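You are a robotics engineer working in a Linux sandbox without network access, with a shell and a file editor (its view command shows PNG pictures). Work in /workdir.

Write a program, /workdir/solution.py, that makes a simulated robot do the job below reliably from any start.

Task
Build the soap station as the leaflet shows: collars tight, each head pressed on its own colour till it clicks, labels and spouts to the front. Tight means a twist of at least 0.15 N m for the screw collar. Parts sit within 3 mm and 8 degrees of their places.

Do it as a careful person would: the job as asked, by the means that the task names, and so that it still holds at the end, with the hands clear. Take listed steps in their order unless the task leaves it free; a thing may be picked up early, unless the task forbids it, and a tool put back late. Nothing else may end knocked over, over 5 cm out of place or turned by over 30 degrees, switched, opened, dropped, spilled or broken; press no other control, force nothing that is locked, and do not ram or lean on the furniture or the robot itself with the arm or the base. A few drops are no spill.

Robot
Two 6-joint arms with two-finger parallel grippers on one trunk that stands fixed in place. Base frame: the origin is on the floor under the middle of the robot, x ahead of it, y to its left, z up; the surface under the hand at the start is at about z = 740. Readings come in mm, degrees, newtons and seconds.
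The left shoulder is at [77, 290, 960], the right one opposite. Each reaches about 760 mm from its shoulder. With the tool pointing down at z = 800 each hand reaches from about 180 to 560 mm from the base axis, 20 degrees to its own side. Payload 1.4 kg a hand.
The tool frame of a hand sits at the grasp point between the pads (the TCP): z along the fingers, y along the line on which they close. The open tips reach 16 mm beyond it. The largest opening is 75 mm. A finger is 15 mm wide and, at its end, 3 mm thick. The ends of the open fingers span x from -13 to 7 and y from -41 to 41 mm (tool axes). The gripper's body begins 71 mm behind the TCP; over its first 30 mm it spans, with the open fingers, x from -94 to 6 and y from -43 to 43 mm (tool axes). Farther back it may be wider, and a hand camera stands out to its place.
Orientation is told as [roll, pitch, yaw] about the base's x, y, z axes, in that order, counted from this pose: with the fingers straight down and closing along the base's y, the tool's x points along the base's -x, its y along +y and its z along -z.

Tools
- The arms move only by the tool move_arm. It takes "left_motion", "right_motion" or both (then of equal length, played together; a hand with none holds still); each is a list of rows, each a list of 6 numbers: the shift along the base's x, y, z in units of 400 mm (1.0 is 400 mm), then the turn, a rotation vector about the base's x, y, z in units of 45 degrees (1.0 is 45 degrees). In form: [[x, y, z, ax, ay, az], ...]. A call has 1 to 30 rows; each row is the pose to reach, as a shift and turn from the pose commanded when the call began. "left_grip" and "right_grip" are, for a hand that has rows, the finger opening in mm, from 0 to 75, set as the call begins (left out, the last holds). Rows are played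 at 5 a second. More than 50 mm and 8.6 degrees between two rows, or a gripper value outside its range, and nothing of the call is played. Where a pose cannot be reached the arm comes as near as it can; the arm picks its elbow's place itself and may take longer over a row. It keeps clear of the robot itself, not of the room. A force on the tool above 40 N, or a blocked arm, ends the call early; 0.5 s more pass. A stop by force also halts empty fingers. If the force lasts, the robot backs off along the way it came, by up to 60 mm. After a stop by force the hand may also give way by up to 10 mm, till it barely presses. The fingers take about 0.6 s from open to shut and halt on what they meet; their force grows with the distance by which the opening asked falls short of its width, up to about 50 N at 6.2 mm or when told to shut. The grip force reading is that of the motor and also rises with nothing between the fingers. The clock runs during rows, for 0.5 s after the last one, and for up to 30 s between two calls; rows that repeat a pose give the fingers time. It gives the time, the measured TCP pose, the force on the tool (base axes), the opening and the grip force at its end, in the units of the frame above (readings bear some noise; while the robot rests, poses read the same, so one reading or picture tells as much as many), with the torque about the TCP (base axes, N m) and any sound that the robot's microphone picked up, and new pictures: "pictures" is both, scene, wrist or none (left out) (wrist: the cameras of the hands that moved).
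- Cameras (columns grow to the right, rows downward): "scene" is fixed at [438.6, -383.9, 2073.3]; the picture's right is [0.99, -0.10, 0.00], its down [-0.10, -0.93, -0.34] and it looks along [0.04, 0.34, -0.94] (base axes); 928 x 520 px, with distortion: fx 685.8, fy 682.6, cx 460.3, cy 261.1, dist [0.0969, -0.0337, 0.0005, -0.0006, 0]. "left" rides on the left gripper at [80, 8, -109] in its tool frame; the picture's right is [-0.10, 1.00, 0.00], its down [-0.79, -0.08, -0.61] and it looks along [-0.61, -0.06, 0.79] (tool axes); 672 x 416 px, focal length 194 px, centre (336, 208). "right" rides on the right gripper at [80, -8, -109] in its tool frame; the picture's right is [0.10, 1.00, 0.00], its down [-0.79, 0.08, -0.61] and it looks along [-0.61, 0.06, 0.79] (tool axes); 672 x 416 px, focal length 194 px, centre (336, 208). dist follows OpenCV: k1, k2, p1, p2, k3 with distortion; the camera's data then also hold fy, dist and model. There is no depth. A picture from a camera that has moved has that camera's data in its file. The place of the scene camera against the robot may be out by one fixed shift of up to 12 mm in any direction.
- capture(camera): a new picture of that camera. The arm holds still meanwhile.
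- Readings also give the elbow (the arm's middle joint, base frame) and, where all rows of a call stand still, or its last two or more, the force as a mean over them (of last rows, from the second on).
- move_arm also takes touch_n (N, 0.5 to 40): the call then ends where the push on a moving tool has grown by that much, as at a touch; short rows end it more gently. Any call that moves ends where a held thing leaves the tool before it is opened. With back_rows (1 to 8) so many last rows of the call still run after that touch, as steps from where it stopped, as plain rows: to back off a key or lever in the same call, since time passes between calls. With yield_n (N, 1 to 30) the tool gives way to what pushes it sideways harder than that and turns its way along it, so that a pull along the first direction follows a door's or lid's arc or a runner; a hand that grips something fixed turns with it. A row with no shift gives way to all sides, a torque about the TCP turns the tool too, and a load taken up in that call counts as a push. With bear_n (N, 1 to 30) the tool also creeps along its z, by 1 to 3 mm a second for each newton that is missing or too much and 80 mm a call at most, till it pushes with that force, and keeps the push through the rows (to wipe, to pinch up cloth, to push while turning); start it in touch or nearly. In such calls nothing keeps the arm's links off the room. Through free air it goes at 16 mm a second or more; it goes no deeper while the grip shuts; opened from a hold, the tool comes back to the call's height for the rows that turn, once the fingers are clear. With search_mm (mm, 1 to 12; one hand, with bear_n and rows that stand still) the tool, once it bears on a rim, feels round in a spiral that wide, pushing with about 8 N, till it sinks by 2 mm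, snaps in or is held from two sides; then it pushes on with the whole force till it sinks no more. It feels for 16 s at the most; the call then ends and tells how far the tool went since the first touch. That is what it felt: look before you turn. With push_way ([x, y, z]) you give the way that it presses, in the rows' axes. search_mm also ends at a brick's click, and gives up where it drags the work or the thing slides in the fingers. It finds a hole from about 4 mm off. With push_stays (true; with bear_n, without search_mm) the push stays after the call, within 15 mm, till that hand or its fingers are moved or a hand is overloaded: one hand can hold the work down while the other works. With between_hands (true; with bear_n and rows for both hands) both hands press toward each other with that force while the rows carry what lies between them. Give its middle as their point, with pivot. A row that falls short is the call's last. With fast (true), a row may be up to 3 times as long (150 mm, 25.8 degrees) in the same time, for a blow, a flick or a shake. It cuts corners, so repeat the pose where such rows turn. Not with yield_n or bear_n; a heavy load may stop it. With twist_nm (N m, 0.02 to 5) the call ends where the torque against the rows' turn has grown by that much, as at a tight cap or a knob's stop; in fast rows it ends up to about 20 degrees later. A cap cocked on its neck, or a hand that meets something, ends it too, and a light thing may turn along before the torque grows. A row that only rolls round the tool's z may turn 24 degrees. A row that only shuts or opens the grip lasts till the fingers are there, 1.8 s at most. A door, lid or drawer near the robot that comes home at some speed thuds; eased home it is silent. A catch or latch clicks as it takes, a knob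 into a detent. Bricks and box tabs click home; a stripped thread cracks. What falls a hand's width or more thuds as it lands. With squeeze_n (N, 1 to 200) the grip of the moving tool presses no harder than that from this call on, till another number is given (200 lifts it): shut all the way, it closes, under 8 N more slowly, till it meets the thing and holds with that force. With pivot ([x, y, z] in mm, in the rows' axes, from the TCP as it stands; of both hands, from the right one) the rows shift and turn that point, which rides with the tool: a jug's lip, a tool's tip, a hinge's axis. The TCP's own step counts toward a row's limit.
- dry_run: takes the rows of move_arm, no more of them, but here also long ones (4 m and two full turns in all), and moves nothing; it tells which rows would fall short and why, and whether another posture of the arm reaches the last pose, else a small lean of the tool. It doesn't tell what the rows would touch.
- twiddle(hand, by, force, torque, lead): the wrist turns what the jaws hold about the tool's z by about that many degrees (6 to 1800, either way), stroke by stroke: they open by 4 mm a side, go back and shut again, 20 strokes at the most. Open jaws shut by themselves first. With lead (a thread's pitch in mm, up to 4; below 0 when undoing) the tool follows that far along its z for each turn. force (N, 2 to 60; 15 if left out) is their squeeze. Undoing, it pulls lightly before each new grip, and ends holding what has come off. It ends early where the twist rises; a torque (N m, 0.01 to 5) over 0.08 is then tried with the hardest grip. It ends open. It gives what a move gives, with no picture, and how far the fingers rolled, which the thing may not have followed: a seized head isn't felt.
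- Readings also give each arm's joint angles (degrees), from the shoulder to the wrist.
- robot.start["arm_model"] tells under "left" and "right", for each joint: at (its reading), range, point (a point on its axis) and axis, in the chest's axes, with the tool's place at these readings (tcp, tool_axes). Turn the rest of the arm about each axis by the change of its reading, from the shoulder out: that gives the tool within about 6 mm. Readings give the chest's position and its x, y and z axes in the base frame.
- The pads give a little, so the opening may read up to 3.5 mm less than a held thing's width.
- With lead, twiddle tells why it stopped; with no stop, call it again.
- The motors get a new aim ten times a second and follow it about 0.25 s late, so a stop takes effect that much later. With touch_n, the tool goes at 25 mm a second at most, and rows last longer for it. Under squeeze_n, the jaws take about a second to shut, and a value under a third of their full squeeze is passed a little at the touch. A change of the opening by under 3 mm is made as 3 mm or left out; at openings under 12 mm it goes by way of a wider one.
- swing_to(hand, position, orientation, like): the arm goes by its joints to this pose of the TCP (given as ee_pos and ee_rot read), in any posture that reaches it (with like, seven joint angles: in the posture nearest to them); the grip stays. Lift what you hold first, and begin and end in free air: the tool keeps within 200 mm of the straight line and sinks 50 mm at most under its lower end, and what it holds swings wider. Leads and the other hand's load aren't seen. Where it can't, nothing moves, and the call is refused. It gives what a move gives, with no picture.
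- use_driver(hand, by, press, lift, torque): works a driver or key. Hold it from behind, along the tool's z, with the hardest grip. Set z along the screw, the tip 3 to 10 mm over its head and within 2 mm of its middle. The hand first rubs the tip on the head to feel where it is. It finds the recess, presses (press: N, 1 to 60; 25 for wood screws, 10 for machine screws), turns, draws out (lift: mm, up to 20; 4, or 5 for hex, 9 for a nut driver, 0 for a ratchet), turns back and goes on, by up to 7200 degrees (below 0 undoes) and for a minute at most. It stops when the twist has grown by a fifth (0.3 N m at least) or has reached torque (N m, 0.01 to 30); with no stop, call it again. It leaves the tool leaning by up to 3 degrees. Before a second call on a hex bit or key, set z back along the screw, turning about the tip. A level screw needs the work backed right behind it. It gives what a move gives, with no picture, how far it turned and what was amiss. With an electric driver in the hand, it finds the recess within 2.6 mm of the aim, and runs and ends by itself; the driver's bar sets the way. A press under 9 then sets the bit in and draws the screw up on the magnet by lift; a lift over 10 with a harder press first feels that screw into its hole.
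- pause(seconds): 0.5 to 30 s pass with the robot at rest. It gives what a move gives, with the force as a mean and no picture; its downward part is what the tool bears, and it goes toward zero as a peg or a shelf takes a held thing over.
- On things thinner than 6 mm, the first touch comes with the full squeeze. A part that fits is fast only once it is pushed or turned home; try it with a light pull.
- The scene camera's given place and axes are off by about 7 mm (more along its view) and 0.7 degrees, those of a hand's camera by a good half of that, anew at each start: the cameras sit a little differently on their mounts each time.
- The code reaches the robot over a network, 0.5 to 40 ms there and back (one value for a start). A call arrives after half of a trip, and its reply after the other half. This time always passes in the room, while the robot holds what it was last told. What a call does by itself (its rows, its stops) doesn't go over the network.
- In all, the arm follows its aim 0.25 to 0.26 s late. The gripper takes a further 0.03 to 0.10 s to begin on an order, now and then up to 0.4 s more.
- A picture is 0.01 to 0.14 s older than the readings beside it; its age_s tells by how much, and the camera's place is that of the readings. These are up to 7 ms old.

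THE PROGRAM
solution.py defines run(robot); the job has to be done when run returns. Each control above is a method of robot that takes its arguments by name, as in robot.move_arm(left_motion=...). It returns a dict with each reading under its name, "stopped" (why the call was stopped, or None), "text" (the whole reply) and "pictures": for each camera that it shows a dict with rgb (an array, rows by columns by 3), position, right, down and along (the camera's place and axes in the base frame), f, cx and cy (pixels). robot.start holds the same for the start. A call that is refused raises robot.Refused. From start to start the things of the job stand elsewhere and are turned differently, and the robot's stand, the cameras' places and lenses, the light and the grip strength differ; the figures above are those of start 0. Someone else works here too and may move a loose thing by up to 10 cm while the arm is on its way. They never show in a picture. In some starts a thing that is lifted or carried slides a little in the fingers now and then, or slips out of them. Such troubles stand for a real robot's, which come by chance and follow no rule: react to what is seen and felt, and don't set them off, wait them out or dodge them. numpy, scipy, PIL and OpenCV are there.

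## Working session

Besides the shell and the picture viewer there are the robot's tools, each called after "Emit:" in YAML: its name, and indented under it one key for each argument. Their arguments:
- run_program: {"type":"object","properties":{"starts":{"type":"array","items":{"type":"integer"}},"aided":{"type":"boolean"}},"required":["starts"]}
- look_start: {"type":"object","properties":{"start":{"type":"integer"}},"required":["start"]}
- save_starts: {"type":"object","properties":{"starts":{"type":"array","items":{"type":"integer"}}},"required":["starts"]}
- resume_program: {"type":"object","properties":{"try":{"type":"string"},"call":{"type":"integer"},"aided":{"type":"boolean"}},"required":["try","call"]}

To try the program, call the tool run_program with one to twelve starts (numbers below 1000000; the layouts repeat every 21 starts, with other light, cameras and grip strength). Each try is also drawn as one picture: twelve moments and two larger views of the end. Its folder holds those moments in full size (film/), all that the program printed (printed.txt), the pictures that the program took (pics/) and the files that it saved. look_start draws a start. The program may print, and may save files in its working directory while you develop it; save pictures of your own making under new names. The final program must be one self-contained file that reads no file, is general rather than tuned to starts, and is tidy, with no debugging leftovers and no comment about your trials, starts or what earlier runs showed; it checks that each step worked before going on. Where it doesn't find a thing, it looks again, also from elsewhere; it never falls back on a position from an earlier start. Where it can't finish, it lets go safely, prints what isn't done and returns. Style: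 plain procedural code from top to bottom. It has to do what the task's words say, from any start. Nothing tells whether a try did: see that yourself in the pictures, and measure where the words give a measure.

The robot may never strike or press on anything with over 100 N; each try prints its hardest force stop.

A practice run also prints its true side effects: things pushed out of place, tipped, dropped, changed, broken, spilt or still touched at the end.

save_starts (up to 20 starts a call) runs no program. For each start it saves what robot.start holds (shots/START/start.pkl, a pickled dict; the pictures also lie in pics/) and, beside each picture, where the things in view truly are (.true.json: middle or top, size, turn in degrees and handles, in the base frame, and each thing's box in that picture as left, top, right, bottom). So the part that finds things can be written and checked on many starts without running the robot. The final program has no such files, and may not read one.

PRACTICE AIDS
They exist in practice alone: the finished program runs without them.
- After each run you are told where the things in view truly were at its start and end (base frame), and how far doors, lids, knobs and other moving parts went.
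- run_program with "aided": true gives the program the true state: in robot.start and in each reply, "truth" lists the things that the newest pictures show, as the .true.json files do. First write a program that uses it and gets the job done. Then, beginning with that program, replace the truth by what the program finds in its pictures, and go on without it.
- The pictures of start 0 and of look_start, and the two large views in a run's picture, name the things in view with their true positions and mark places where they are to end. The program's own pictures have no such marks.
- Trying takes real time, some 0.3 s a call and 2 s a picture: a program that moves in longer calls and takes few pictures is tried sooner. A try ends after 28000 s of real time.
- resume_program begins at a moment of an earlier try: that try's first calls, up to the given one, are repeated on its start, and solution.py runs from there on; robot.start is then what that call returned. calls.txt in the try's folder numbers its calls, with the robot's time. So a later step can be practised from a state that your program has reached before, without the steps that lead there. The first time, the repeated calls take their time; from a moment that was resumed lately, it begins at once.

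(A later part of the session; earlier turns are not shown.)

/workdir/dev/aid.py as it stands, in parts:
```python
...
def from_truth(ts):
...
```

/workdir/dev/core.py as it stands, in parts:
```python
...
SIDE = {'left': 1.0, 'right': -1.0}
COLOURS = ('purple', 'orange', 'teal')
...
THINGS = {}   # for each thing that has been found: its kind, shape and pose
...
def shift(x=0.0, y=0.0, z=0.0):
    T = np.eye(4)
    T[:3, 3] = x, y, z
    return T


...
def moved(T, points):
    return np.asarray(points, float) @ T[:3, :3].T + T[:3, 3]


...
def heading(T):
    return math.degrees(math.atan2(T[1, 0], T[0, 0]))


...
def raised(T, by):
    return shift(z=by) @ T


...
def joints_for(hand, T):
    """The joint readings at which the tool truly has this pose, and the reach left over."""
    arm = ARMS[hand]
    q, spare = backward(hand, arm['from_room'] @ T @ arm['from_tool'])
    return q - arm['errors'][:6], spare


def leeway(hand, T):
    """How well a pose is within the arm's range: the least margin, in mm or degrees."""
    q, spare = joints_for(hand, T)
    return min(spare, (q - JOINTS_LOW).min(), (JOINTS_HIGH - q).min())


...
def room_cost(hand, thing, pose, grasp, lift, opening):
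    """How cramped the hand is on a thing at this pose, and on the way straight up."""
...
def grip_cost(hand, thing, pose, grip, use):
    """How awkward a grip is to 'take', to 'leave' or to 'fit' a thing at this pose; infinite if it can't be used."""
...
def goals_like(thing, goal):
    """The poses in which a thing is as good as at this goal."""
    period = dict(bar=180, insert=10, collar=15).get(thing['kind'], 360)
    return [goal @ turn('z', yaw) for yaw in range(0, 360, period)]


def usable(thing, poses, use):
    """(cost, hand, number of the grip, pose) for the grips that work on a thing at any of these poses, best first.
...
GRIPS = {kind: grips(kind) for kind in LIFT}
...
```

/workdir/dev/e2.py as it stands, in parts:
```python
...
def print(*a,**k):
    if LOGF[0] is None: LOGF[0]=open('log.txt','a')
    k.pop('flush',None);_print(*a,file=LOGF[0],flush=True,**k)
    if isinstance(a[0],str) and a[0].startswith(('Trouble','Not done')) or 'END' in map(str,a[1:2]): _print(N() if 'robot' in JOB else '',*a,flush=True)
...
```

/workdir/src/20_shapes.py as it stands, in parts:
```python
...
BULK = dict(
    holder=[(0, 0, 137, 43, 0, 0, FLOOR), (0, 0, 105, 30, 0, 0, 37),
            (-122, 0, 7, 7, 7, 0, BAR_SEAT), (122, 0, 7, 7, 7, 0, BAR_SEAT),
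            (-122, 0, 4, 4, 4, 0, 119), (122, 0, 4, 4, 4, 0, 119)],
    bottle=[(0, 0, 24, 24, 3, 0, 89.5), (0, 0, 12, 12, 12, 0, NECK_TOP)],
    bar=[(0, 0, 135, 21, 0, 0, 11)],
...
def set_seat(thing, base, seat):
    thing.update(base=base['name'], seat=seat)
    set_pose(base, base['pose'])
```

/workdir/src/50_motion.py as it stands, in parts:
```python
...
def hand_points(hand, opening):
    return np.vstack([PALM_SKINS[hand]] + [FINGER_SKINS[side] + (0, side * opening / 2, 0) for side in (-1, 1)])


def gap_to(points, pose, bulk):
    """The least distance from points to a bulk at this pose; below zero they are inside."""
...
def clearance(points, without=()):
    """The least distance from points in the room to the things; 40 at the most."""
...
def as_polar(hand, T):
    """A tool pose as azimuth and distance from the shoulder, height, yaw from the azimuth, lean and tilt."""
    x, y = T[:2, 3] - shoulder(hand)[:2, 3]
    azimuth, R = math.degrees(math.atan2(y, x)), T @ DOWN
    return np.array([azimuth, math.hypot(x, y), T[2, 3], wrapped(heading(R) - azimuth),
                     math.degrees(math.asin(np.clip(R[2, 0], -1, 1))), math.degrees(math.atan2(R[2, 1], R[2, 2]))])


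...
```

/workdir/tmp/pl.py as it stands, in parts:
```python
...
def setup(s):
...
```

```bash
cd /workdir && cat dev/e2.py; echo ------; cat tmp/pl.py; echo -----; cat tmp/d6.py; echo ----; cat tmp/d9.py; echo; cat dev/aid.py dev/e1.py; cat build.py
```

```text
# development wrappers: logging, snapshots, resuming
import pickle,json,glob
RESUME=json.load(open('/workdir/tmp/resume.json')) if os.path.exists('/workdir/tmp/resume.json') else {}
_print=print;LOGF=[None]
def print(*a,**k):
    if LOGF[0] is None: LOGF[0]=open('log.txt','a')
    k.pop('flush',None);_print(*a,file=LOGF[0],flush=True,**k)
    if isinstance(a[0],str) and a[0].startswith(('Trouble','Not done')) or 'END' in map(str,a[1:2]): _print(N() if 'robot' in JOB else '',*a,flush=True)
def N(): return JOB['robot'].n+JOB.get('n0',0)
def truth_of(kind_name,near=None):
    ts=[t for t in JOB.get('truth',[]) if kind_name in t['name']]
    return min(ts,key=lambda t:np.linalg.norm(np.subtract(t['centre'],near))) if ts else None
TN=dict(bottle='bottle',bar='locking bar',insert='pump insert',collar='collar',head='pump head')
_look=look
def look(hand):
    pic=JOB['robot'].capture(camera=hand);v=make_view(hand,pic['pictures'][hand]);v['n']=N()
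    if 'truth' in pic:
        JOB['truth']=pic['truth'];h=truth_of('station holder',(0,0,0))
        if h: JOB['H']=shift(*h['centre'][:2],740)@turn('z',h['yaw'])
        th=JOB.get('part')
        if th and 'H' in JOB and not JOB.get('quiet'):
            t=truth_of(TN[th['kind']],tool(hand)[:3,3])
            if t: print(f"    {N()} TRUE {t['name']} on holder",moved(inverse(JOB['H']),t['centre'])[:2],'foot',t['foot_top_z'][0]-740,'yaw',round(wrapped(t['yaw']-heading(JOB['H']))),'tilt',t['tilt'],flush=True)
    return v
_send=send
def send(hand,commands,may_stop=False,**o):
    try: return _send(hand,commands,may_stop,**o)
    finally:
        r=JOB['reply']
        if JOB.get('loud') or r['stopped'] or r.get('heard') or 'out of reach' in r['text']:
            T=true_pose(hand,backward(hand,inverse(shoulder(hand))@ARMS[hand]['command'])[0],ARMS[hand]['errors']);p=tool(hand)
            print(f"      {N()} z {p[2,3]-740:.1f} lag",-shortfall(hand,T)[3:]+ARMS[hand]['trim'][3:],'yaw',round(as_polar(hand,p)[3]),'F',r[hand+'_contact_force'],'Mz',r[hand+'_torque'][2],'op',r[hand+'_opening'],r['stopped'] or '',r.get('heard') or '','OOR' if 'out of reach' in r['text'] else '',flush=True)
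def traced(name,loud=None,quiet=None,show=lambda *a:''):
    f=globals()[name]
    def g(*a,**k):
        old=JOB.get('loud'),JOB.get('quiet'),VERBOSE[0];t0=time.process_time()
        if loud is not None: JOB['loud']=loud
        if quiet is not None: JOB['quiet']=quiet;VERBOSE[0]=not quiet
        print(f'{N()} {name}',show(*a),flush=True)
        try: return f(*a,**k)
        finally: JOB['loud'],JOB['quiet'],VERBOSE[0]=old
    globals()[name]=g
def _show_take(hand,thing,grip):
    JOB['part']=thing;return f"{hand} {thing['name']} w{grip['width']} {as_polar(hand,thing['pose']@grip['pose'])} in thing {as_polar('left',shoulder('left')@shift(300)@grip['pose'])[3:]}"
traced('take',show=_show_take);traced('survey',quiet=True);traced('search',quiet=True,show=lambda t:t['name']);traced('take_stock',quiet=True)
traced('lower',loud=True);traced('push_down',loud=True);traced('press',show=lambda t,s:t['name']);traced('tighten',loud=True);traced('line_up',loud=False,show=lambda h,s:as_polar(h,THINGS['holder']['pose']@s@ARMS[h]['grasp']));traced('check');traced('set_down');traced('let_go',loud=False)
traced('make_sure_of_front',quiet=True,show=lambda t,v:t['name']);traced('check_label',quiet=True)
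_see_station=see_station
def see_station(view,*a):
    st,d=_see_station(view,*a)
    if view['held']:
        P=inverse(st)@camera(view)@inverse(view['grasp']@ARMS[view['hand']]['mount']);msg=''
        th=THINGS[view['held']];t=truth_of(TN[th['kind']],tool(view['hand'])[:3,3]) if 'H' in JOB else None
        if t:
            c=corners_of(th['shape']);e=moved(P,(c.min(0)+c.max(0))/2)-moved(inverse(JOB['H']),t['centre'])
            a=heading(inverse(st)@tool(view['hand'])@DOWN);msg=f"ERR {th['kind']} {moved(turn('z',-a),e)} lean {as_polar(view['hand'],tool(view['hand']))[4]:.0f}"
        print('    EST',view['held'],P[:3,3],round(heading(P),1),msg)
    return st,d
_see_held=see_held
def see_held(view,*a):
    _see_held(view,*a)
    print('    HELD z',round((tool(view['hand'])@inverse(view['grasp']))[2,3]-740,1))
_recover=recover
def recover():
    if JOB.get('saved')==N(): return _recover()
    JOB['saved']=N();pickle.dump((ARMS,THINGS,{},JOB['places']),open(f'state_{N():04d}.pkl','wb'));print(N(),'state',round(JOB['reply']['time_s']),'s cpu',round(time.process_time()),flush=True)
    _recover()
_run=run
def run(robot):
    robot=Log(robot)
    if RESUME and robot.start['time_s']>1:
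        A,T,R,P=pickle.load(open(f"/workdir/{RESUME['try']}/state_{RESUME['call']:04d}.pkl",'rb'));ARMS.update(A);THINGS.update(T)
        for a in A.values(): a.setdefault('shut',False)
        for t in T.values():
            for k,v in dict(tried=[],seen=True,fast=True,clicked=False,turned=0,votes=np.array([9.,0,0,0])).items(): t.setdefault(k,v)
        JOB.update(robot=robot,reply=robot.start,places=P,n0=RESUME['call']);fresh()
        global survey,begin
        survey=lambda:None;begin=lambda r:None
    if 'EXPERIMENT' in globals(): return EXPERIMENT(robot)
    _run(robot);print(N(),'END',round(JOB['reply']['time_s']),'s; fitted',len(group(THINGS['holder']))-1)
------
exec(open('/workdir/tmp/sv.py').read())
def setup(s):
    st=pickle.load(open(f'/workdir/shots/{s}/start.pkl','rb'));begin(types.SimpleNamespace(start=st))
    ts=[]
    for t in lay.things(s)+(lay.things(s+21) if s+21<40 else [])+[t for r in RUNS if int(r.split('start')[1])%21==s for t in load(r,False)[0][3]['truth']]:
        if not any(u['name']==t['name'] and np.linalg.norm(np.subtract(u['centre'],t['centre']))<8 for u in ts): ts.append(t)
    from_truth(ts);P=[THINGS[f'insert {i}']['pose'] for i in (1,2,3) if f'insert {i}' in THINGS]
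    if 'block' not in THINGS:
        d=max((a[:2,3]-b[:2,3] for a in P for b in P),key=np.linalg.norm);add_thing('block','block',shift(*np.mean([p[:2,3] for p in P],0),740)@turn('z',math.degrees(math.atan2(d[1],d[0]))))
    add_thing('rest','rest',upright(THINGS['bar']['pose'],TABLE));JOB['places']=[t['pose'][:2,3] for t in THINGS.values() if t['kind']!='stand']
    L={0:(776,190,-52),2:(792,52,-80),3:(756,-124,-84),5:(776,92,-88),7:(772,40,-96),9:(724,-48,-88),14:(784,228,-100),16:(696,-272,-92),17:(784,172,-84),18:(706,212,-44),19:(680,276,-40)}
    if s in L: add_thing('leaflet','leaflet',shift(*L[s][:2],740)@turn('z',L[s][2]))
if __name__=='__main__':
  for s in (range(int(sys.argv[1]),21,2) if len(sys.argv)<3 else map(int,sys.argv[2:])):
    setup(s);H=THINGS['holder'];t0=time.time();out=''
    order=sorted(range(3),key=lambda i:-np.linalg.norm(moved(H['pose'],((i-1)*PITCH,0,0))[:2]))
    steps=[(COLOURS[i]+' bottle',i) for i in order]+[('bar',1)]+[(f'{k} {n+1}',i) for k in('insert','collar') for n,i in enumerate(order)]+[(COLOURS[i]+' head',i) for i in order]
    for name,i in steps:
        if name not in THINGS: out+=' ?';continue
        th=THINGS[name];seat=shift((i-1)*PITCH,0,SEATS[th['kind']])
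        for k in range(3):
            p=plan_carry(th,H['pose']@seat)
            if p is None: out+=f' {name}:NONE';break
            a=as_polar(p['hand'],p['goal']@p['grip']['pose'])
            out+=f" {th['kind'][:2]}{p['hand'][0].upper()}{'*RELAY' if p.get('relay') else ''}{'n' if p['grip']['width']==24 else ''}:{p['cost']:.0f}/{a[4]:.0f}"+(f"t{a[5]:.0f}" if abs(a[5])>1 else '')
            if not p.get('relay'): seat=inverse(H['pose'])@p['goal'];break
            set_pose(th,p['goal'])
        set_seat(th,H,seat)
    print(s,out,round(time.time()-t0),'s',flush=True)
-----
exec(open('/workdir/dev/off.py').read())
import glob
def state(run,n):
    f=[x for x in sorted(glob.glob(f'{run}/state_*.pkl')) if int(x[-8:-4])<=n][-1]
    A,T,R,P=pickle.load(open(f,'rb'));ARMS.update(A);THINGS.clear();THINGS.update(T);JOB['places']=P
if __name__=='__main__':
  run='runs/027_start81';C=load(run);ims=[];VERBOSE[0]=False
  for n in (79,149):
    state(run,n-1);v=view_at(C,n,'left');th=THINGS['bar']
    for sl,sw in ((9,(.3,1.5)),(21,(1,4))):
        r=fit_things(v,group(th),th['pose'],on_table(th['pose'],4,4),slide=sl,sway=sw);print(n,r['share'],r['length'],untwist(inverse(th['pose'])@r['pose']))
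        ims.append(drawn(v,[(pieces_of(th,r['in_camera']),surroundings(v,['bar'])),(pieces_of(th,inverse(camera(v))@th['pose']),surroundings(v,['bar']))],(0,0,672,300),1.15))
  montage(ims,2,'tmp/m.png')
----
exec(open('/workdir/tmp/d6.py').read().split('if __name__')[0])
run='runs/027_start63';C=load(run);VERBOSE[0]=False
state(run,133);H=THINGS['holder'];bar=THINGS['bar'];hand='left';arm=ARMS[hand]
JOB['reply']=C[143][3];arm.update(held='bar',grasp=inverse(bar['pose']@turn('z',0))@tool(hand));bar['hand']=hand
g=grip_at((0,0,0),180,30,0,42,0,-5)['pose'];arm['grasp']=g
def est(v,st): P=inverse(st)@camera(v)@inverse(v['grasp']@arm['mount']);return P[:3,3],round(heading(P),1)
for n in (145,):see_held(view_at(C,n,hand))
for a,b,c in ((148,150,162),(166,168,179),(183,185,197),(201,203,215),(219,221,233)):
    st=d=None
    for n in (a,b):
        v=view_at(C,n,hand);see_held(v);st,d=see_station(v,st,d)
    v=view_at(C,c,hand);see_held(v);out=[est(v,st)]
    for sway in ((.15,.4),(.2,1.2)):
        r=fit_things(v,group(H),st,d,sway=sway);out+=[est(v,r['pose']),round(r['share'],2),round(r['length'])]
    print(c,*out)
print('true: [-0.1 -2.2] [1.2 -2.7] [-0.1 -2.2] [3 -1.9] [1.6 -3.7]')
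for run,n0,n1 in (('runs/027_start73',202,250),('runs/027_start81',221,270)):
    C=load(run);state(run,n0);th=THINGS['holder'];print(run,th['pose'] is None,th['last'][:3,3],heading(th['last']))
    for a in ARMS.values(): a.update(held=None,grasp=None)
    views=[view_at(C,c[0],c[2]['camera']) for c in C[n0:n1] if c[1]=='capture'];print(len(views))
    for V in (views[:4],views):
      for score,g in [(0,th['last'])]+candidates(th,V,shift(),3,centre=th['last'][:2,3],reach=250):
        g=turned_like(g,th['last']);pose,share=refined(clearest(V,th,g,3),th,g,on_table(g,6,12));I=inverse(th['last'])
        print(len(V),round(score,2),round(share,2),(I@g)[:3,3],round(heading(I@g)),(I@pose)[:3,3],round(heading(I@pose)))

import sys,os,time;sys.path.insert(0,'/workdir/dev')
from log import Log
np.set_printoptions(precision=1,suppress=True,linewidth=170)
COL={'soap':'purple','lotion':'orange','gel':'teal'}
def from_truth(ts):
    k=dict(insert=0,collar=0,head=0)
    for t in ts:
        n=t['name'];T=shift(*t['centre'][:2],t['foot_top_z'][0])@turn('z',t['yaw'])
        if n=='soap station holder': add_thing('holder','holder',T)
        elif n=='locking bar': add_thing('bar','bar',T)
        elif n=='pump holder': add_thing('block','block',T)
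        elif 'bottle' in n: c=COL[n.split()[0]];add_thing(c+' bottle','bottle',T,c)
        elif n=='pump insert': k['insert']+=1;add_thing(f"insert {k['insert']}",'insert',raised(T,95.5))
        elif n=='screw collar': k['collar']+=1;add_thing(f"collar {k['collar']}",'collar',T)
        elif n=='pump head': c=COLOURS[k['head']];k['head']+=1;add_thing(c+' head','head',T@shift(y=13.2),c)
def say(tag,hand,T=None):
    r=JOB['reply'];e=''
    if T is not None: row=as_row(T,tool(hand));e=f'err {row[:3]*400} {row[3:]*45}'
    print(JOB['robot'].n,tag,e,'F',r[hand+'_contact_force'],'M',r[hand+'_torque'],'op',r[hand+'_opening'],r[hand+'_grasp_force'],r['stopped'] or '',{k:v for k,v in r.items() if not k.startswith(('left_','right_','chest','pictures','text','stopped','truth','time_s'))} or '',flush=True)
def overlay(view,items,name,sc=2.5):
    im=np.clip(view['tones'][...,0]*190,0,255).astype(np.uint8)
    im=view['rgb'][:,:,::-1] if 'rgb' in view else np.dstack([im]*3)
    im=cv2.resize(np.ascontiguousarray(im[:300,120:560]),None,fx=sc,fy=sc,interpolation=cv2.INTER_CUBIC)
    for k,(own,others) in enumerate(items):
        for u in outline(view,own,others)['pixels']: cv2.circle(im,tuple(np.round(((u-[120,0]+.5)*sc-.5)*16).astype(int)),12,[(0,255,0),(255,255,0),(0,0,255)][k%3],-1,cv2.LINE_AA,4)
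    os.makedirs('ov',exist_ok=True);cv2.imwrite(f'ov/{name}.jpg',im)
_make_view=make_view
def make_view(hand,picture):
    return dict(_make_view(hand,picture),rgb=picture['rgb'],n=getattr(JOB.get('robot'),'n',0))
def saved_truth(s):
    import json;ts={}
    for c in('scene','left','right'):
        for t in json.load(open(f'/workdir/shots/{s}/pics/000_{c}.true.json'))['things']: ts[t['name'],tuple(t['centre'])]=t
    from_truth(ts.values())
_say=say
def say(tag,hand,T=None):
    JOB['reply']={k:v for k,v in JOB['reply'].items() if 'allow a turn' not in k};_say(tag,hand,T)
def pieces_of(thing,T): return [(T,p) for p in thing['shape']]
def fresh():
    for n,t in list(THINGS.items()):
        t['shape']=add_thing(n,t['kind'],t['pose'],t['colour'])['shape'];THINGS[n]=t
def save_state(name):
    import pickle;pickle.dump((ARMS,THINGS,JOB['robot'].n),open('/workdir/tmp/'+name+'.pkl','wb'))
def load_state(robot,name):
    import pickle;A,T,n=pickle.load(open('/workdir/tmp/'+name+'.pkl','rb'));ARMS.update(A);THINGS.update(T);JOB.update(robot=robot,reply=robot.start);fresh()
_fit_things=fit_things
VERBOSE=[True]
def fit_things(view,members,guess,doubt,**o):
    r=_fit_things(view,members,guess,doubt,**o)
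    if VERBOSE[0]:
        names=[t['name'] for t,_ in members]
        print('   ',view.get('n'),'fit',names[0],len(names),round(r['share'],2),round(r['length']),untwist(inverse(guess)@r['pose']),flush=True)
        view.setdefault('items',[]).append(([(r['in_camera']@P,p) for t,P in members for p in t['shape']],surroundings(view,names)))
        overlay(view,view['items'],f"{view['n']:03d}")
    return r
import sys,glob
text='\n\n'.join(open(f).read() for f in sorted(glob.glob('/workdir/src/[0-9]*.py')))
open('/workdir/dev/core.py','w').write(text)
for f in sys.argv[1:]: text+='\n\n'+open(f).read()
open('/workdir/solution.py','w').write(text)
```

```bash
cd /workdir && cat tmp/sv.py | head -40; cat dev/off.py; cat dev/log.py; ls runs
```

```text
exec(open('/workdir/dev/off.py').read());VERBOSE[0]=False
import glob,lay
RUNS=sorted(glob.glob('/workdir/runs/022_*'))
def opened(run):
    C=load(run);begin(types.SimpleNamespace(start=C[0][3]))
    views=[view_at(C,n,c[2]['camera']) for n,c in enumerate(C) if c[1]=='capture' and c[2]['camera']!='scene']
    s=int(run.split('start')[1]);ts=[]
    for t in C[0][3].get('truth',[])+lay.things(s%21):
        if not any(u['name']==t['name'] and np.linalg.norm(np.subtract(u['centre'],t['centre']))<8 for u in ts): ts.append(t)
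    return C,views,ts
def true_poses(ts):
    keep=dict(THINGS);THINGS.clear();from_truth(ts);out=dict(THINGS);THINGS.clear();THINGS.update(keep);return out
def calibrated(run,things=True):
    C,views,ts=opened(run);L,R,T=pickle.load(open('/workdir/tmp/cal22.pkl','rb'))[run]
    ARMS['left'].update(L);ARMS['right'].update(R)
    if 'block' not in T:
        P=[T[f'insert {i}'][2] for i in (1,2,3)];d=max((a[:2,3]-b[:2,3] for a in P for b in P),key=np.linalg.norm)
        T['block']=('block',None,shift(*np.mean([p[:2,3] for p in P],0),740)@turn('z',math.degrees(math.atan2(d[1],d[0]))))
    for n,(k,c,p) in T.items():
        if things or n=='holder': add_thing(n,k,p,c)
    return views,T
"offline helpers"
import sys,pickle,types;sys.path.insert(0,'/workdir/dev');sys.path.insert(0,'/workdir/tmp')
exec(open('/workdir/dev/core.py').read());exec(open('/workdir/dev/aid.py').read());exec(open('/workdir/dev/e1.py').read())
from log import load
from m import montage
def view_at(C,n,h):
    k=max(i for i in range(n+1) if h+'_ee_pos' in C[i][3]);JOB['reply']=C[k][3];return dict(make_view(h,C[n][3]['pictures'][h]),n=n)
def drawn(view,items,box=(120,0,560,300),sc=2,gamma=.7):
    x0,y0,x1,y1=box
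    im=cv2.resize(np.ascontiguousarray((255*(view['rgb'][y0:y1,x0:x1,::-1]/255)**gamma).astype(np.uint8)),None,fx=sc,fy=sc,interpolation=cv2.INTER_CUBIC)
    for k,(own,others) in enumerate(items):
        for u in outline(view,own,others)['pixels']: cv2.circle(im,tuple(np.round(((u-[x0,y0]+.5)*sc-.5)*16).astype(int)),14,[(0,255,0),(255,255,0),(0,0,255)][k%3],-1,cv2.LINE_AA,4)
    return im
import os,pickle,time,numpy as np,cv2
class Log:
    "dev wrapper: records each call and reply in calls.pkl"
    def __init__(s,robot):
        s.r=robot;s.start=robot.start;s.Refused=robot.Refused;os.makedirs('im',exist_ok=True);s.f=open('calls.pkl','wb');s.n=0
        s.dump('start',{},robot.start)
    def dump(s,name,kw,rep):
        rep=dict(rep)
        for c,p in rep.get('pictures',{}).items(): cv2.imwrite(f'im/{s.n:03d}_{c}.png',p['rgb'][:,:,::-1],[cv2.IMWRITE_PNG_COMPRESSION,1])
        rep['pictures']={c:{k:v for k,v in p.items() if k!='rgb'} for c,p in rep.get('pictures',{}).items()}
        pickle.dump((s.n,name,kw,rep),s.f);s.f.flush()
    def __getattr__(s,name):
        def f(**kw):
            rep=getattr(s.r,name)(**kw);s.n+=1;s.dump(name,kw,rep);return rep
        return f
def load(run,rgb=True):
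    out=[]
    with open(run+'/calls.pkl','rb') as f:
        while True:
            try: c=pickle.load(f)
            except EOFError: break
            if rgb:
                for cam,p in c[3]['pictures'].items():
                    im=cv2.imread(f'{run}/im/{c[0]:03d}_{cam}.png')
                    if im is not None: p['rgb']=im[:,:,::-1].copy()
            out.append(c)
    return out
002_start1
004_start1
005_start1
006_start1
007_start1
008_start4
009_start4
010_start4
011_start4
012_start4
013_start4
014_start4
015_start4
016_start4
017_start4
018_start4
019_start4
020_start4
021_start4
022_start42
022_start44
022_start45
022_start47
022_start49
022_start51
022_start56
022_start58
022_start59
022_start60
022_start61
023_start16
023_start22
023_start4
023_start9
024_start16
025_start16
026_start9
027_start63
027_start68
027_start70
027_start73
027_start77
027_start81
028_start1
```

```bash
cd /workdir
python - <<'E'
s=open('tmp/pl.py').read()
s=s.replace("    from_truth(ts);P=","    from_truth(ts);globals()['meets_body']=lambda h,p:False\n    for t in THINGS.values(): t['votes']=np.array([9.,0,0,0])\n    P=")
open('tmp/pl.py','w').write(s)
E
python build.py dev/aid.py dev/e1.py dev/e2.py
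export OMP_NUM_THREADS=1; (timeout 550 python tmp/pl.py 0 > tmp/pl0.txt 2>&1 &) ; timeout 550 python tmp/pl.py 1 > tmp/pl1.txt 2>&1; sleep 20; cat tmp/pl0.txt tmp/pl1.txt
```

```text
0  boL:4/40 boL:2/20 boR:0/0 baL:6/30 inL:23/70 inR:23/78 inR:24/85 coR:10/40 coR:3/20 coR:5/40 teal head:NONE heL:16/-40 heR:2/20 48 s
2  boLn:9/30 boL:1/10 boLn:10/50 baR:14/45 inR:20/40 inR:20/40 inR:19/30 coR:4/-20 coR:4/30 coR:3/20 heL*RELAY:8/0 heL:4/40 heL:8/0 heL:8/-20 26 s
4  boL:3/-10 boL:1/10 boL:1/0 baL:6/30 inR:20/40 inR:19/30 inR:19/30 coL:1/0 coR:4/30 coR:3/20 heL:1/10 heL:1/10 heL:2/20 47 s
6  boL:3/10 boL:0/0 boLn:9/40 baL:12/45 inR:19/30 inR:20/40 inR:20/40 coL:3/20 coL:5/40 coR:4/30 heL:3/30 heL:5/40 heL:2/20 24 s
8  boL:6/60 boL:3/30 boLn:9/40 baL:11/50 inR:20/40 inR:20/40 inR:21/50 coR:4/30 coR:3/20 coR:3/-10 heL:4/30 heL:3/30 heL:4/40 17 s
10  boL:1/0 boL:2/20 boLn:11/50 baL:19/50 inR:21/50 inR:20/40 inR:20/40 coL:3/20 coR:4/30 coR:3/20 heL:3/10 heL:2/20 heL*RELAY:4/0 heL:4/30 18 s
12  boL:14/-10 boRn:8/-20 boL:5/10 baR:13/45 inR:21/40 inR:19/30 inR:20/40 coR:5/40 coR:3/20 coR:4/30 heL:2/20 heL*RELAY:5/0 heL:4/40 heL:13/50 27 s
14  boLn:7/20 boL:4/40 boL:1/0 baL:22/45 inR:22/60 inR:21/50 inR:20/40 coL:4/-20 coL:2/10 coL:3/20 heL:7/-20 heL:6/0 heL:6/-10 21 s
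16  boL:6/60 boR:0/0 boLn:10/50 baR:3/0 inR:19/30 inR:20/40 inR:20/40 coR:1/0 coR:1/0 coR:2/10 heR:3/30 heR:2/20 heR:4/10 62 s
18  boL:4/20 boL:1/10 boL:0/0 baL:6/30 inR:23/78 inR:23/78 inR:23/78 coR:5/40 coR:5/40 coR:5/40 heL:10/-30 heL:6/-20 heL:14/50 34 s
20  boL*RELAY:5/0 boL:5/40 boL:5/-20 boL:3/30 baR:15/45 inR:20/40 inR:20/40 inR:20/40 coR:2/10 coR:4/30 coR:3/20 heL:6/40 heL:3/30 heL:4/30 25 s
1  boL:0/0 boL:5/40 boLn:16/50 baL:6/0 inR:21/50 inR:20/40 inR:20/40 coL:5/40 coL:2/-10 coR:3/20 heL:16/50 heL:13/-10 heL:2/20 49 s
3  boL:7/0 boL:5/50 boL*RELAY:3/30 boR:0/0 baR:7/45 inR:20/40 inR:20/40 inR:20/40 coR:4/30 coR:3/20 coR:2/10 heL:2/20 heL*RELAY:4/10 heL:3/30 heL*RELAY:7/0 heL:4/30 44 s
5  boL:5/50 boL:6/60 boL:6/10 baL:18/45 inR:20/40 inR:21/50 inR:20/40 coL:4/30 coL:5/40 coR:5/40 heL:4/40 heL:14/0 heL:3/20 21 s
7  boLn:7/20 boLn:15/78 boL*RELAY:5/40 boL:1/10 bar:NONE inR:21/50 inR:21/50 inR:21/50 coR:3/20 coR:5/40 coR:4/30 heL:3/30 heL:2/10 heL:2/20 20 s
9  boL:4/40 boL:3/20 boL:3/30 baR:4/15 inR:20/40 inR:20/40 inR:19/30 coR:1/0 coR:1/0 coR:1/0 heL*RELAY:13/-10 heR:11/50 heR:4/40 heR:3/30 61 s
11  boL:7/20 boL:4/30 boLn:7/20 baL:7/-30 inR:20/40 inR:19/30 inR:18/20 coL:3/20 coR:10/-10 coR:3/20 heL:6/20 heL:2/20 heL:3/30 34 s
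13  boL*RELAY:8/60 boL:1/10 boL:4/30 boL:6/0 baL:7/38 inR:21/50 inR:21/50 inR:22/50 coL:5/40 coR:4/30 coR:3/20 heL:2/20 heL:2/20 heL:3/20 31 s
15  boR:1/10 boL*RELAY:6/40 boL:1/10 boL:3/30 baR:13/45 inR:18/20 inR:20/40 inR:19/30 coR:3/20 coR:4/30 coR:3/20 heR:4/30 heL:4/20 heR:3/20 28 s
17  boL:0/0 boL*RELAY:6/50 boL:1/0 boLn:8/30 baL:12/45 inR:21/50 inR:20/40 inR:19/30 coL:2/10 coL:4/30 coR:4/30 heL*RELAY:2/0 heL:2/20 heL:2/20 heL:3/30 34 s
19  boLn:7/10 boL:0/0 boL:0/0 baL:6/15 inL:23/78 inR:27/85 inR:24/85 coR:4/30 coR:3/20 coR:3/20 heL:4/-30 heL:3/0 heL:0/0 44 s
```

```bash
cd /workdir && cat > tmp/p0.py <<'E'
exec(open('/workdir/tmp/pl.py').read().split("if __name__")[0])
setup(0);H=THINGS['holder']
for n,t in THINGS.items(): print(n,t['pose'][:3,3],round(heading(t['pose'])))
th=THINGS['teal head']
print(len(usable(th,[th['pose']],'take')))
for hand in ['left']:
  for g in GRIPS['head']:
    T=th['pose']@g['pose'];lw=min(leeway(hand,T),leeway(hand,raised(T,35)))
    if lw>1.5:
        pts=moved(T,hand_points(hand,g['opening']))
        print(as_polar(hand,T)[3:],round(lw),joints_for(hand,T)[0],'stand',round(min(gap_to(pts+(0,0,u),np.eye(4),BULK['stand']) for u in (0,17,35))),'others',round(clearance(pts,['teal head','stand'])),room_cost(hand,th,th['pose'],g['pose'],35,g['opening']))
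setup(7);H=THINGS['holder']
for n,t in THINGS.items(): print(n,t['pose'][:3,3],round(heading(t['pose'])))
for i,c in enumerate(COLOURS): set_seat(THINGS[c+' bottle'],H,shift((i-1)*75,0,12))
th=THINGS['bar']
print(len(usable(th,[th['pose']],'take')),len(usable(th,goals_like(th,H['pose']@shift(z=102)),'fit')))
for hand in SIDE:
  L=sorted([(min(leeway(hand,th['pose']@g['pose']),leeway(hand,raised(th['pose']@g['pose'],45))),i) for i,g in enumerate(GRIPS['bar'])],reverse=True)[:12]
  for lw,i in L:
    g=GRIPS['bar'][i];T=th['pose']@g['pose'];print(hand,round(lw,1),as_polar(hand,T),g['skew'],g['held'][:3,3],joints_for(hand,T)[0],grip_cost(hand,th,th['pose'],g,'take'))
E
OMP_NUM_THREADS=1 python tmp/p0.py; grep -n "body" runs/027_start63/log.txt | head
```

```text
stand [0. 0. 0.] 0
holder [449. -71. 740.] -24
bar [515. 106. 752.] -63
purple bottle [257.  40. 740.] 91
insert 1 [710.   16.  840.5] -53
orange bottle [513. 379. 740.] 16
insert 2 [746.  -32.  840.5] -53
teal bottle [370. 293. 740.] -35
insert 3 [782.  -80.  840.5] -53
collar 1 [618. -55. 740.] -68
purple head [334.4 181.9 740. ] -34
collar 2 [ 588. -227.  740.] -47
orange head [209.3 200.7 740. ] -69
collar 3 [ 676. -220.  740.] 29
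teal head [171.7 399.7 740. ] 135
block [746. -32. 740.] 127
rest [515. 106. 740.] -63
leaflet [776. 190. 740.] -52
0
[136.9 -40.    0. ] 5 [-108.9   32.8  169.7   -7.3   52.5   65.9] stand -44 others 40 inf
[-131.8    0.     0. ] 2 [ -26.5   -3.4  168.7   14.7   90.  -116.5] stand -44 others 40 inf
[-131.4  -10.     0. ] 3 [ -13.1   -1.9  172.2    7.4   99.7 -103.3] stand -44 others 40 inf
[-131.  -20.    0.] 2 [  0.7   6.3 173.    0.9 110.  -89.3] stand -44 others 40 inf
[-130.6  -30.     0. ] 4 [ 12.9  18.9 170.7  -2.2 119.2 -75.2] stand -43 others 40 inf
[-130.2  -40.     0. ] 9 [ 22.4  32.3 165.5  -0.  126.5 -61.7] stand -44 others 40 inf
[-41.8   0.    0. ] 20 [-32.6   8.7 155.4  15.9  90.  -32.6] stand -35 others 40 inf
[-42.1  10.    0. ] 12 [-38.6   0.1 162.9   9.2  83.8 -38.2] stand -35 others 40 inf
[-41.4 -10.    0. ] 28 [-28.3  17.4 147.2  24.2  94.7 -27.9] stand -23 others 40 inf
[-42.5  20.    0. ] 5 [-46.9  -6.9 169.5   3.4  75.5 -45.1] stand -43 others 40 inf
[-41.1 -20.    0. ] 36 [-25.1  26.5 138.8  32.9  98.3 -23.8] stand -15 others 40 inf
[-40.8 -30.    0. ] 39 [-22.8  36.  130.2  41.8 101.2 -20. ] stand -12 others 40 inf
[-40.5 -40.    0. ] 31 [-21.2  45.6 121.6  50.9 103.4 -16.5] stand 0 others 40 inf
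[-43.6  60.    0. ] 4 [ -99.8   22.5  171.     3.    31.4 -109.1] stand -44 others 40 inf
[-26.8   0.    0. ] 21 [-35.8   9.6 154.2  16.2  90.  -20.8] stand -36 others 40 inf
[-27.  10.   0.] 12 [-39.7   0.2 162.9   7.8  85.8 -24.3] stand -44 others 40 inf
[-26.5 -10.    0. ] 30 [-33.   18.6 145.2  25.7  93.1 -17.8] stand -23 others 40 inf
[-27.2  20.    0. ] 4 [-45.3  -8.4 171.1  -0.2  80.1 -28.8] stand -44 others 40 inf
[-26.3 -20.    0. ] 39 [-31.   28.  136.2  35.2  95.4 -15.1] stand -15 others 40 inf
[-26.1 -30.    0. ] 36 [-29.6  37.5 127.1  44.6  97.2 -12.7] stand -12 others 40 inf
[-25.9 -40.    0. ] 28 [-28.6  47.1 118.1  54.1  98.7 -10.5] stand -3 others 40 inf
[-11.8   0.    0. ] 21 [-39.1  10.1 153.5  16.4  90.   -9.1] stand -36 others 40 inf
[-11.9  10.    0. ] 12 [-40.8   0.3 162.8   7.   88.1 -10.7] stand -44 others 40 inf
[-11.6 -10.    0. ] 31 [-37.9  19.3 144.   26.5  91.4  -7.8] stand -23 others 40 inf
[-12.  20.   0.] 3 [-43.4  -9.2 172.1  -2.4  85.5 -12.6] stand -44 others 40 inf
[-11.5 -20.    0. ] 40 [-37.   28.8 134.6  36.4  92.4  -6.6] stand -15 others 40 inf
[-11.4 -30.    0. ] 35 [-36.4  38.3 125.3  46.2  93.2  -5.5] stand -12 others 40 inf
[-11.4 -40.    0. ] 26 [-36.   47.9 116.   55.9  93.8  -4.6] stand -4 others 40 inf
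[3.2 0.  0. ] 22 [-42.5  10.2 153.4  16.4  90.    2.5] stand -36 others 40 inf
[ 3.3 10.   0. ] 12 [-42.    0.3 162.8   6.8  90.5   2.9] stand -44 others 40 inf
[  3.2 -10.    0. ] 31 [-42.8  19.5 143.8  26.7  89.6   2.1] stand -23 others 40 inf
[ 3.3 20.   0. ] 3 [-41.3  -9.4 172.3  -2.9  91.3   3.5] stand -44 others 40 inf
[  3.2 -20.    0. ] 41 [-43.1  29.  134.3  36.7  89.3   1.8] stand -15 others 40 inf
[  3.2 -30.    0. ] 34 [-43.2  38.5 124.9  46.6  89.1   1.5] stand -12 others 40 inf
[  3.1 -40.    0. ] 26 [-43.4  48.1 115.6  56.3  88.9   1.3] stand -5 others 40 inf
[18.2  0.   0. ] 21 [-45.9   9.9 153.7  16.3  90.   14.1] stand -36 others 40 inf
[18.4 10.   0. ] 12 [-43.2   0.3 162.8   7.3  92.9  16.6] stand -44 others 40 inf
[ 18.1 -10.    0. ] 31 [-47.7  19.1 144.4  26.2  87.9  12.1] stand -23 others 40 inf
[18.6 20.   0. ] 3 [-39.3  -8.9 171.8  -1.6  97.   19.6] stand -44 others 40 inf
[ 17.9 -20.    0. ] 40 [-49.1  28.5 135.2  36.   86.3  10.3] stand -15 others 40 inf
[ 17.8 -30.    0. ] 35 [-50.1  38.  125.9  45.7  85.    8.6] stand -12 others 40 inf
[ 17.7 -40.    0. ] 27 [-50.8  47.6 116.7  55.3  84.1   7.1] stand -7 others 40 inf
[33.2  0.   0. ] 20 [-49.1   9.3 154.7  16.1  90.   25.9] stand -36 others 40 inf
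[33.5 10.   0. ] 12 [-44.3   0.2 162.9   8.3  95.1  30.3] stand -44 others 40 inf
[ 33. -10.   0.] 29 [-52.6  18.1 146.   25.1  86.2  22.1] stand -24 others 40 inf
[33.8 20.   0. ] 4 [-37.5  -7.8 170.5   1.2 102.   35.8] stand -44 others 40 inf
[ 32.7 -20.    0. ] 38 [-55.1  27.4 137.2  34.3  83.3  18.8] stand -16 others 40 inf
[ 32.4 -30.    0. ] 37 [-56.9  36.9 128.3  43.6  81.   15.8] stand -13 others 40 inf
[ 32.2 -40.    0. ] 29 [-58.1  46.5 119.4  52.9  79.3  13.1] stand -10 others 40 inf
[48.2  0.   0. ] 19 [-52.1   8.2 156.   15.8  90.   37.9] stand -38 others 40 inf
[48.6 10.   0. ] 12 [-45.3   0.1 162.9   9.9  97.   44.3] stand -43 others 40 inf
[ 47.9 -10.    0. ] 27 [-57.2  16.7 148.4  23.4  84.6  32.4] stand -28 others 40 inf
[49. 20.  0.] 6 [-36.1  -6.1 168.7   5.3 106.   52.2] stand -44 others 40 inf
[ 47.5 -20.    0. ] 35 [-60.9  25.7 140.3  31.6  80.4  27.6] stand -22 others 40 inf
[49.4 30.   0. ] 2 [-24.4  -8.1 172.8   1.9 117.1  62.4] stand -44 others 40 inf
[ 47.1 -30.    0. ] 40 [-63.6  35.1 132.   40.2  77.2  23.3] stand -16 others 40 inf
[ 46.8 -40.    0. ] 32 [-65.5  44.7 123.5  49.1  74.6  19.2] stand -12 others 40 inf
[50. 50.  0.] 3 [  2.9   8.4 172.2   2.9 139.9  94.4] stand -44 others 32 inf
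stand [0. 0. 0.] 0
holder [458.  59. 740.] -81
bar [675.  44. 752.] -83
purple bottle [759. 354. 740.] -152
insert 1 [ 664.  -204.   840.5] -76
orange bottle [664. 246. 740.] 89
insert 2 [ 678.  -262.   840.5] -76
teal bottle [464. 462. 740.] -90
insert 3 [ 693.  -320.   840.5] -76
collar 1 [ 571. -134.  740.] 141
purple head [537.4 236.4 740. ] -120
collar 2 [ 549. -193.  740.] -88
orange head [415.7 347.  740. ] -133
collar 3 [ 434. -307.  740.] -143
teal head [549.4 343.5 740. ] -110
block [ 678.3 -262.   740. ] 104
rest [675.  44. 740.] -83
leaflet [772.  40. 740.] -96
0 1470
left 16.4 [-18.8 640.3 763.7 -38.2  50.    0. ] 26 [-51.1   0.   11.7] [ 12.6  74.9  44.5  20.2  57.6 -32.2] inf
left 15.6 [-18.8 640.3 771.7 -38.2  50.    0. ] 26 [-51.1   0.   19.7] [ 12.6  74.   44.4  21.1  57.6 -32.2] inf
left 10.3 [-20.4 649.2 763.7 -36.6  50.    0. ] 26 [-31.1   0.   11.7] [ 14.5  77.8  38.8  22.1  58.8 -30.5] inf
left 9.5 [-20.4 649.2 771.7 -36.6  50.    0. ] 26 [-31.1   0.   19.7] [ 14.5  76.9  38.8  23.1  58.8 -30.5] inf
left 1.8 [-22.3 661.1 763.7 -34.7  50.    0. ] 26 [-6.1  0.  11.7] [ 16.7  83.4  27.4  26.9  60.3 -28.6] inf
left 1.2 [-18.8 640.7 764.3 -38.2  45.    0. ] 26 [-50.7   0.   12.3] [ 13.5  81.3  28.6  34.1  60.9 -33.9] inf
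left 1.0 [-22.3 661.1 771.7 -34.7  50.    0. ] 26 [-6.1  0.  19.7] [ 16.7  82.6  27.3  27.8  60.3 -28.6] inf
left 0.3 [-18.8 640.7 772.3 -38.2  45.    0. ] 26 [-50.7   0.   20.3] [ 13.5  80.6  28.2  35.3  60.9 -33.9] inf
left -0.2 [-18.7 640.9 763.7 -46.3  50.    0. ] 18 [-51.1   0.   11.7] [ 11.6  84.2  24.5  35.9  52.  -40.9] inf
left -0.9 [-18.7 640.9 771.7 -46.3  50.    0. ] 18 [-51.1   0.   19.7] [ 11.6  83.5  24.2  36.9  52.  -40.9] inf
left -5.1 [-20.4 649.6 764.3 -36.6  45.    0. ] 26 [-30.7   0.   12.3] [ 15.3  88.6  13.8  40.8  62.  -32.2] inf
left -5.5 [-20.3 649.8 763.7 -44.7  50.    0. ] 18 [-31.1   0.   11.7] [ 13.5  89.6  13.8  40.1  53.1 -39. ] inf
right -41.6 [ 25.4 684.6 763.7  45.6  50.    0. ] -26 [51.1 -0.  11.7] [ 18.8  89.6  13.8  40.5  52.8 -39.6] inf
right -42.4 [ 25.4 684.6 771.7  45.6  50.    0. ] -26 [51.1 -0.  19.7] [ 18.8  88.8  13.8  41.3  52.8 -39.6] inf
right -44.8 [ 27.  691.2 763.7  44.   50.    0. ] -26 [31.1 -0.  11.7] [ 20.6  89.7  13.8  39.3  53.8 -37.8] inf
right -45.6 [ 27.  691.2 771.7  44.   50.    0. ] -26 [31.1 -0.  19.7] [ 20.6  88.9  13.8  40.2  53.8 -37.8] inf
right -48.7 [  25.5  686.1  765.2 -134.5  -30.     0. ] -26 [49.   0.  13.2] [ 17.3  90.3  13.8  57.1  66.2 130.3] inf
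right -49.3 [  25.5  686.1  773.2 -134.5  -30.     0. ] -26 [49.   0.  21.2] [ 17.3  89.5  13.8  57.9  66.2 130.3] inf
right -49.8 [ 28.9 700.1 763.7  42.1  50.    0. ] -26 [ 6.1 -0.  11.7] [ 22.8  89.8  13.8  38.   55.2 -35.7] inf
right -50.5 [ 28.9 700.1 771.7  42.1  50.    0. ] -26 [ 6.1 -0.  19.7] [ 22.8  89.   13.8  38.8  55.2 -35.7] inf
right -51.6 [  27.1  692.7  765.2 -136.1  -30.     0. ] -26 [29.   0.  13.2] [ 19.2  90.3  13.8  56.3  66.9 132.2] inf
right -52.3 [  27.1  692.7  773.2 -136.1  -30.     0. ] -26 [29.   0.  21.2] [ 19.2  89.5  13.8  57.1  66.9 132.2] inf
right -55.2 [ 25.4 684.9 764.3  45.6  45.    0. ] -26 [50.7 -0.  12.3] [ 19.8  88.4  13.8  45.8  56.5 -41.4] inf
right -55.8 [ 30.8 709.8 763.7  40.2  50.    0. ] -26 [-18.9  -0.   11.7] [ 25.   89.9  13.8  36.8  56.6 -33.7] inf
```

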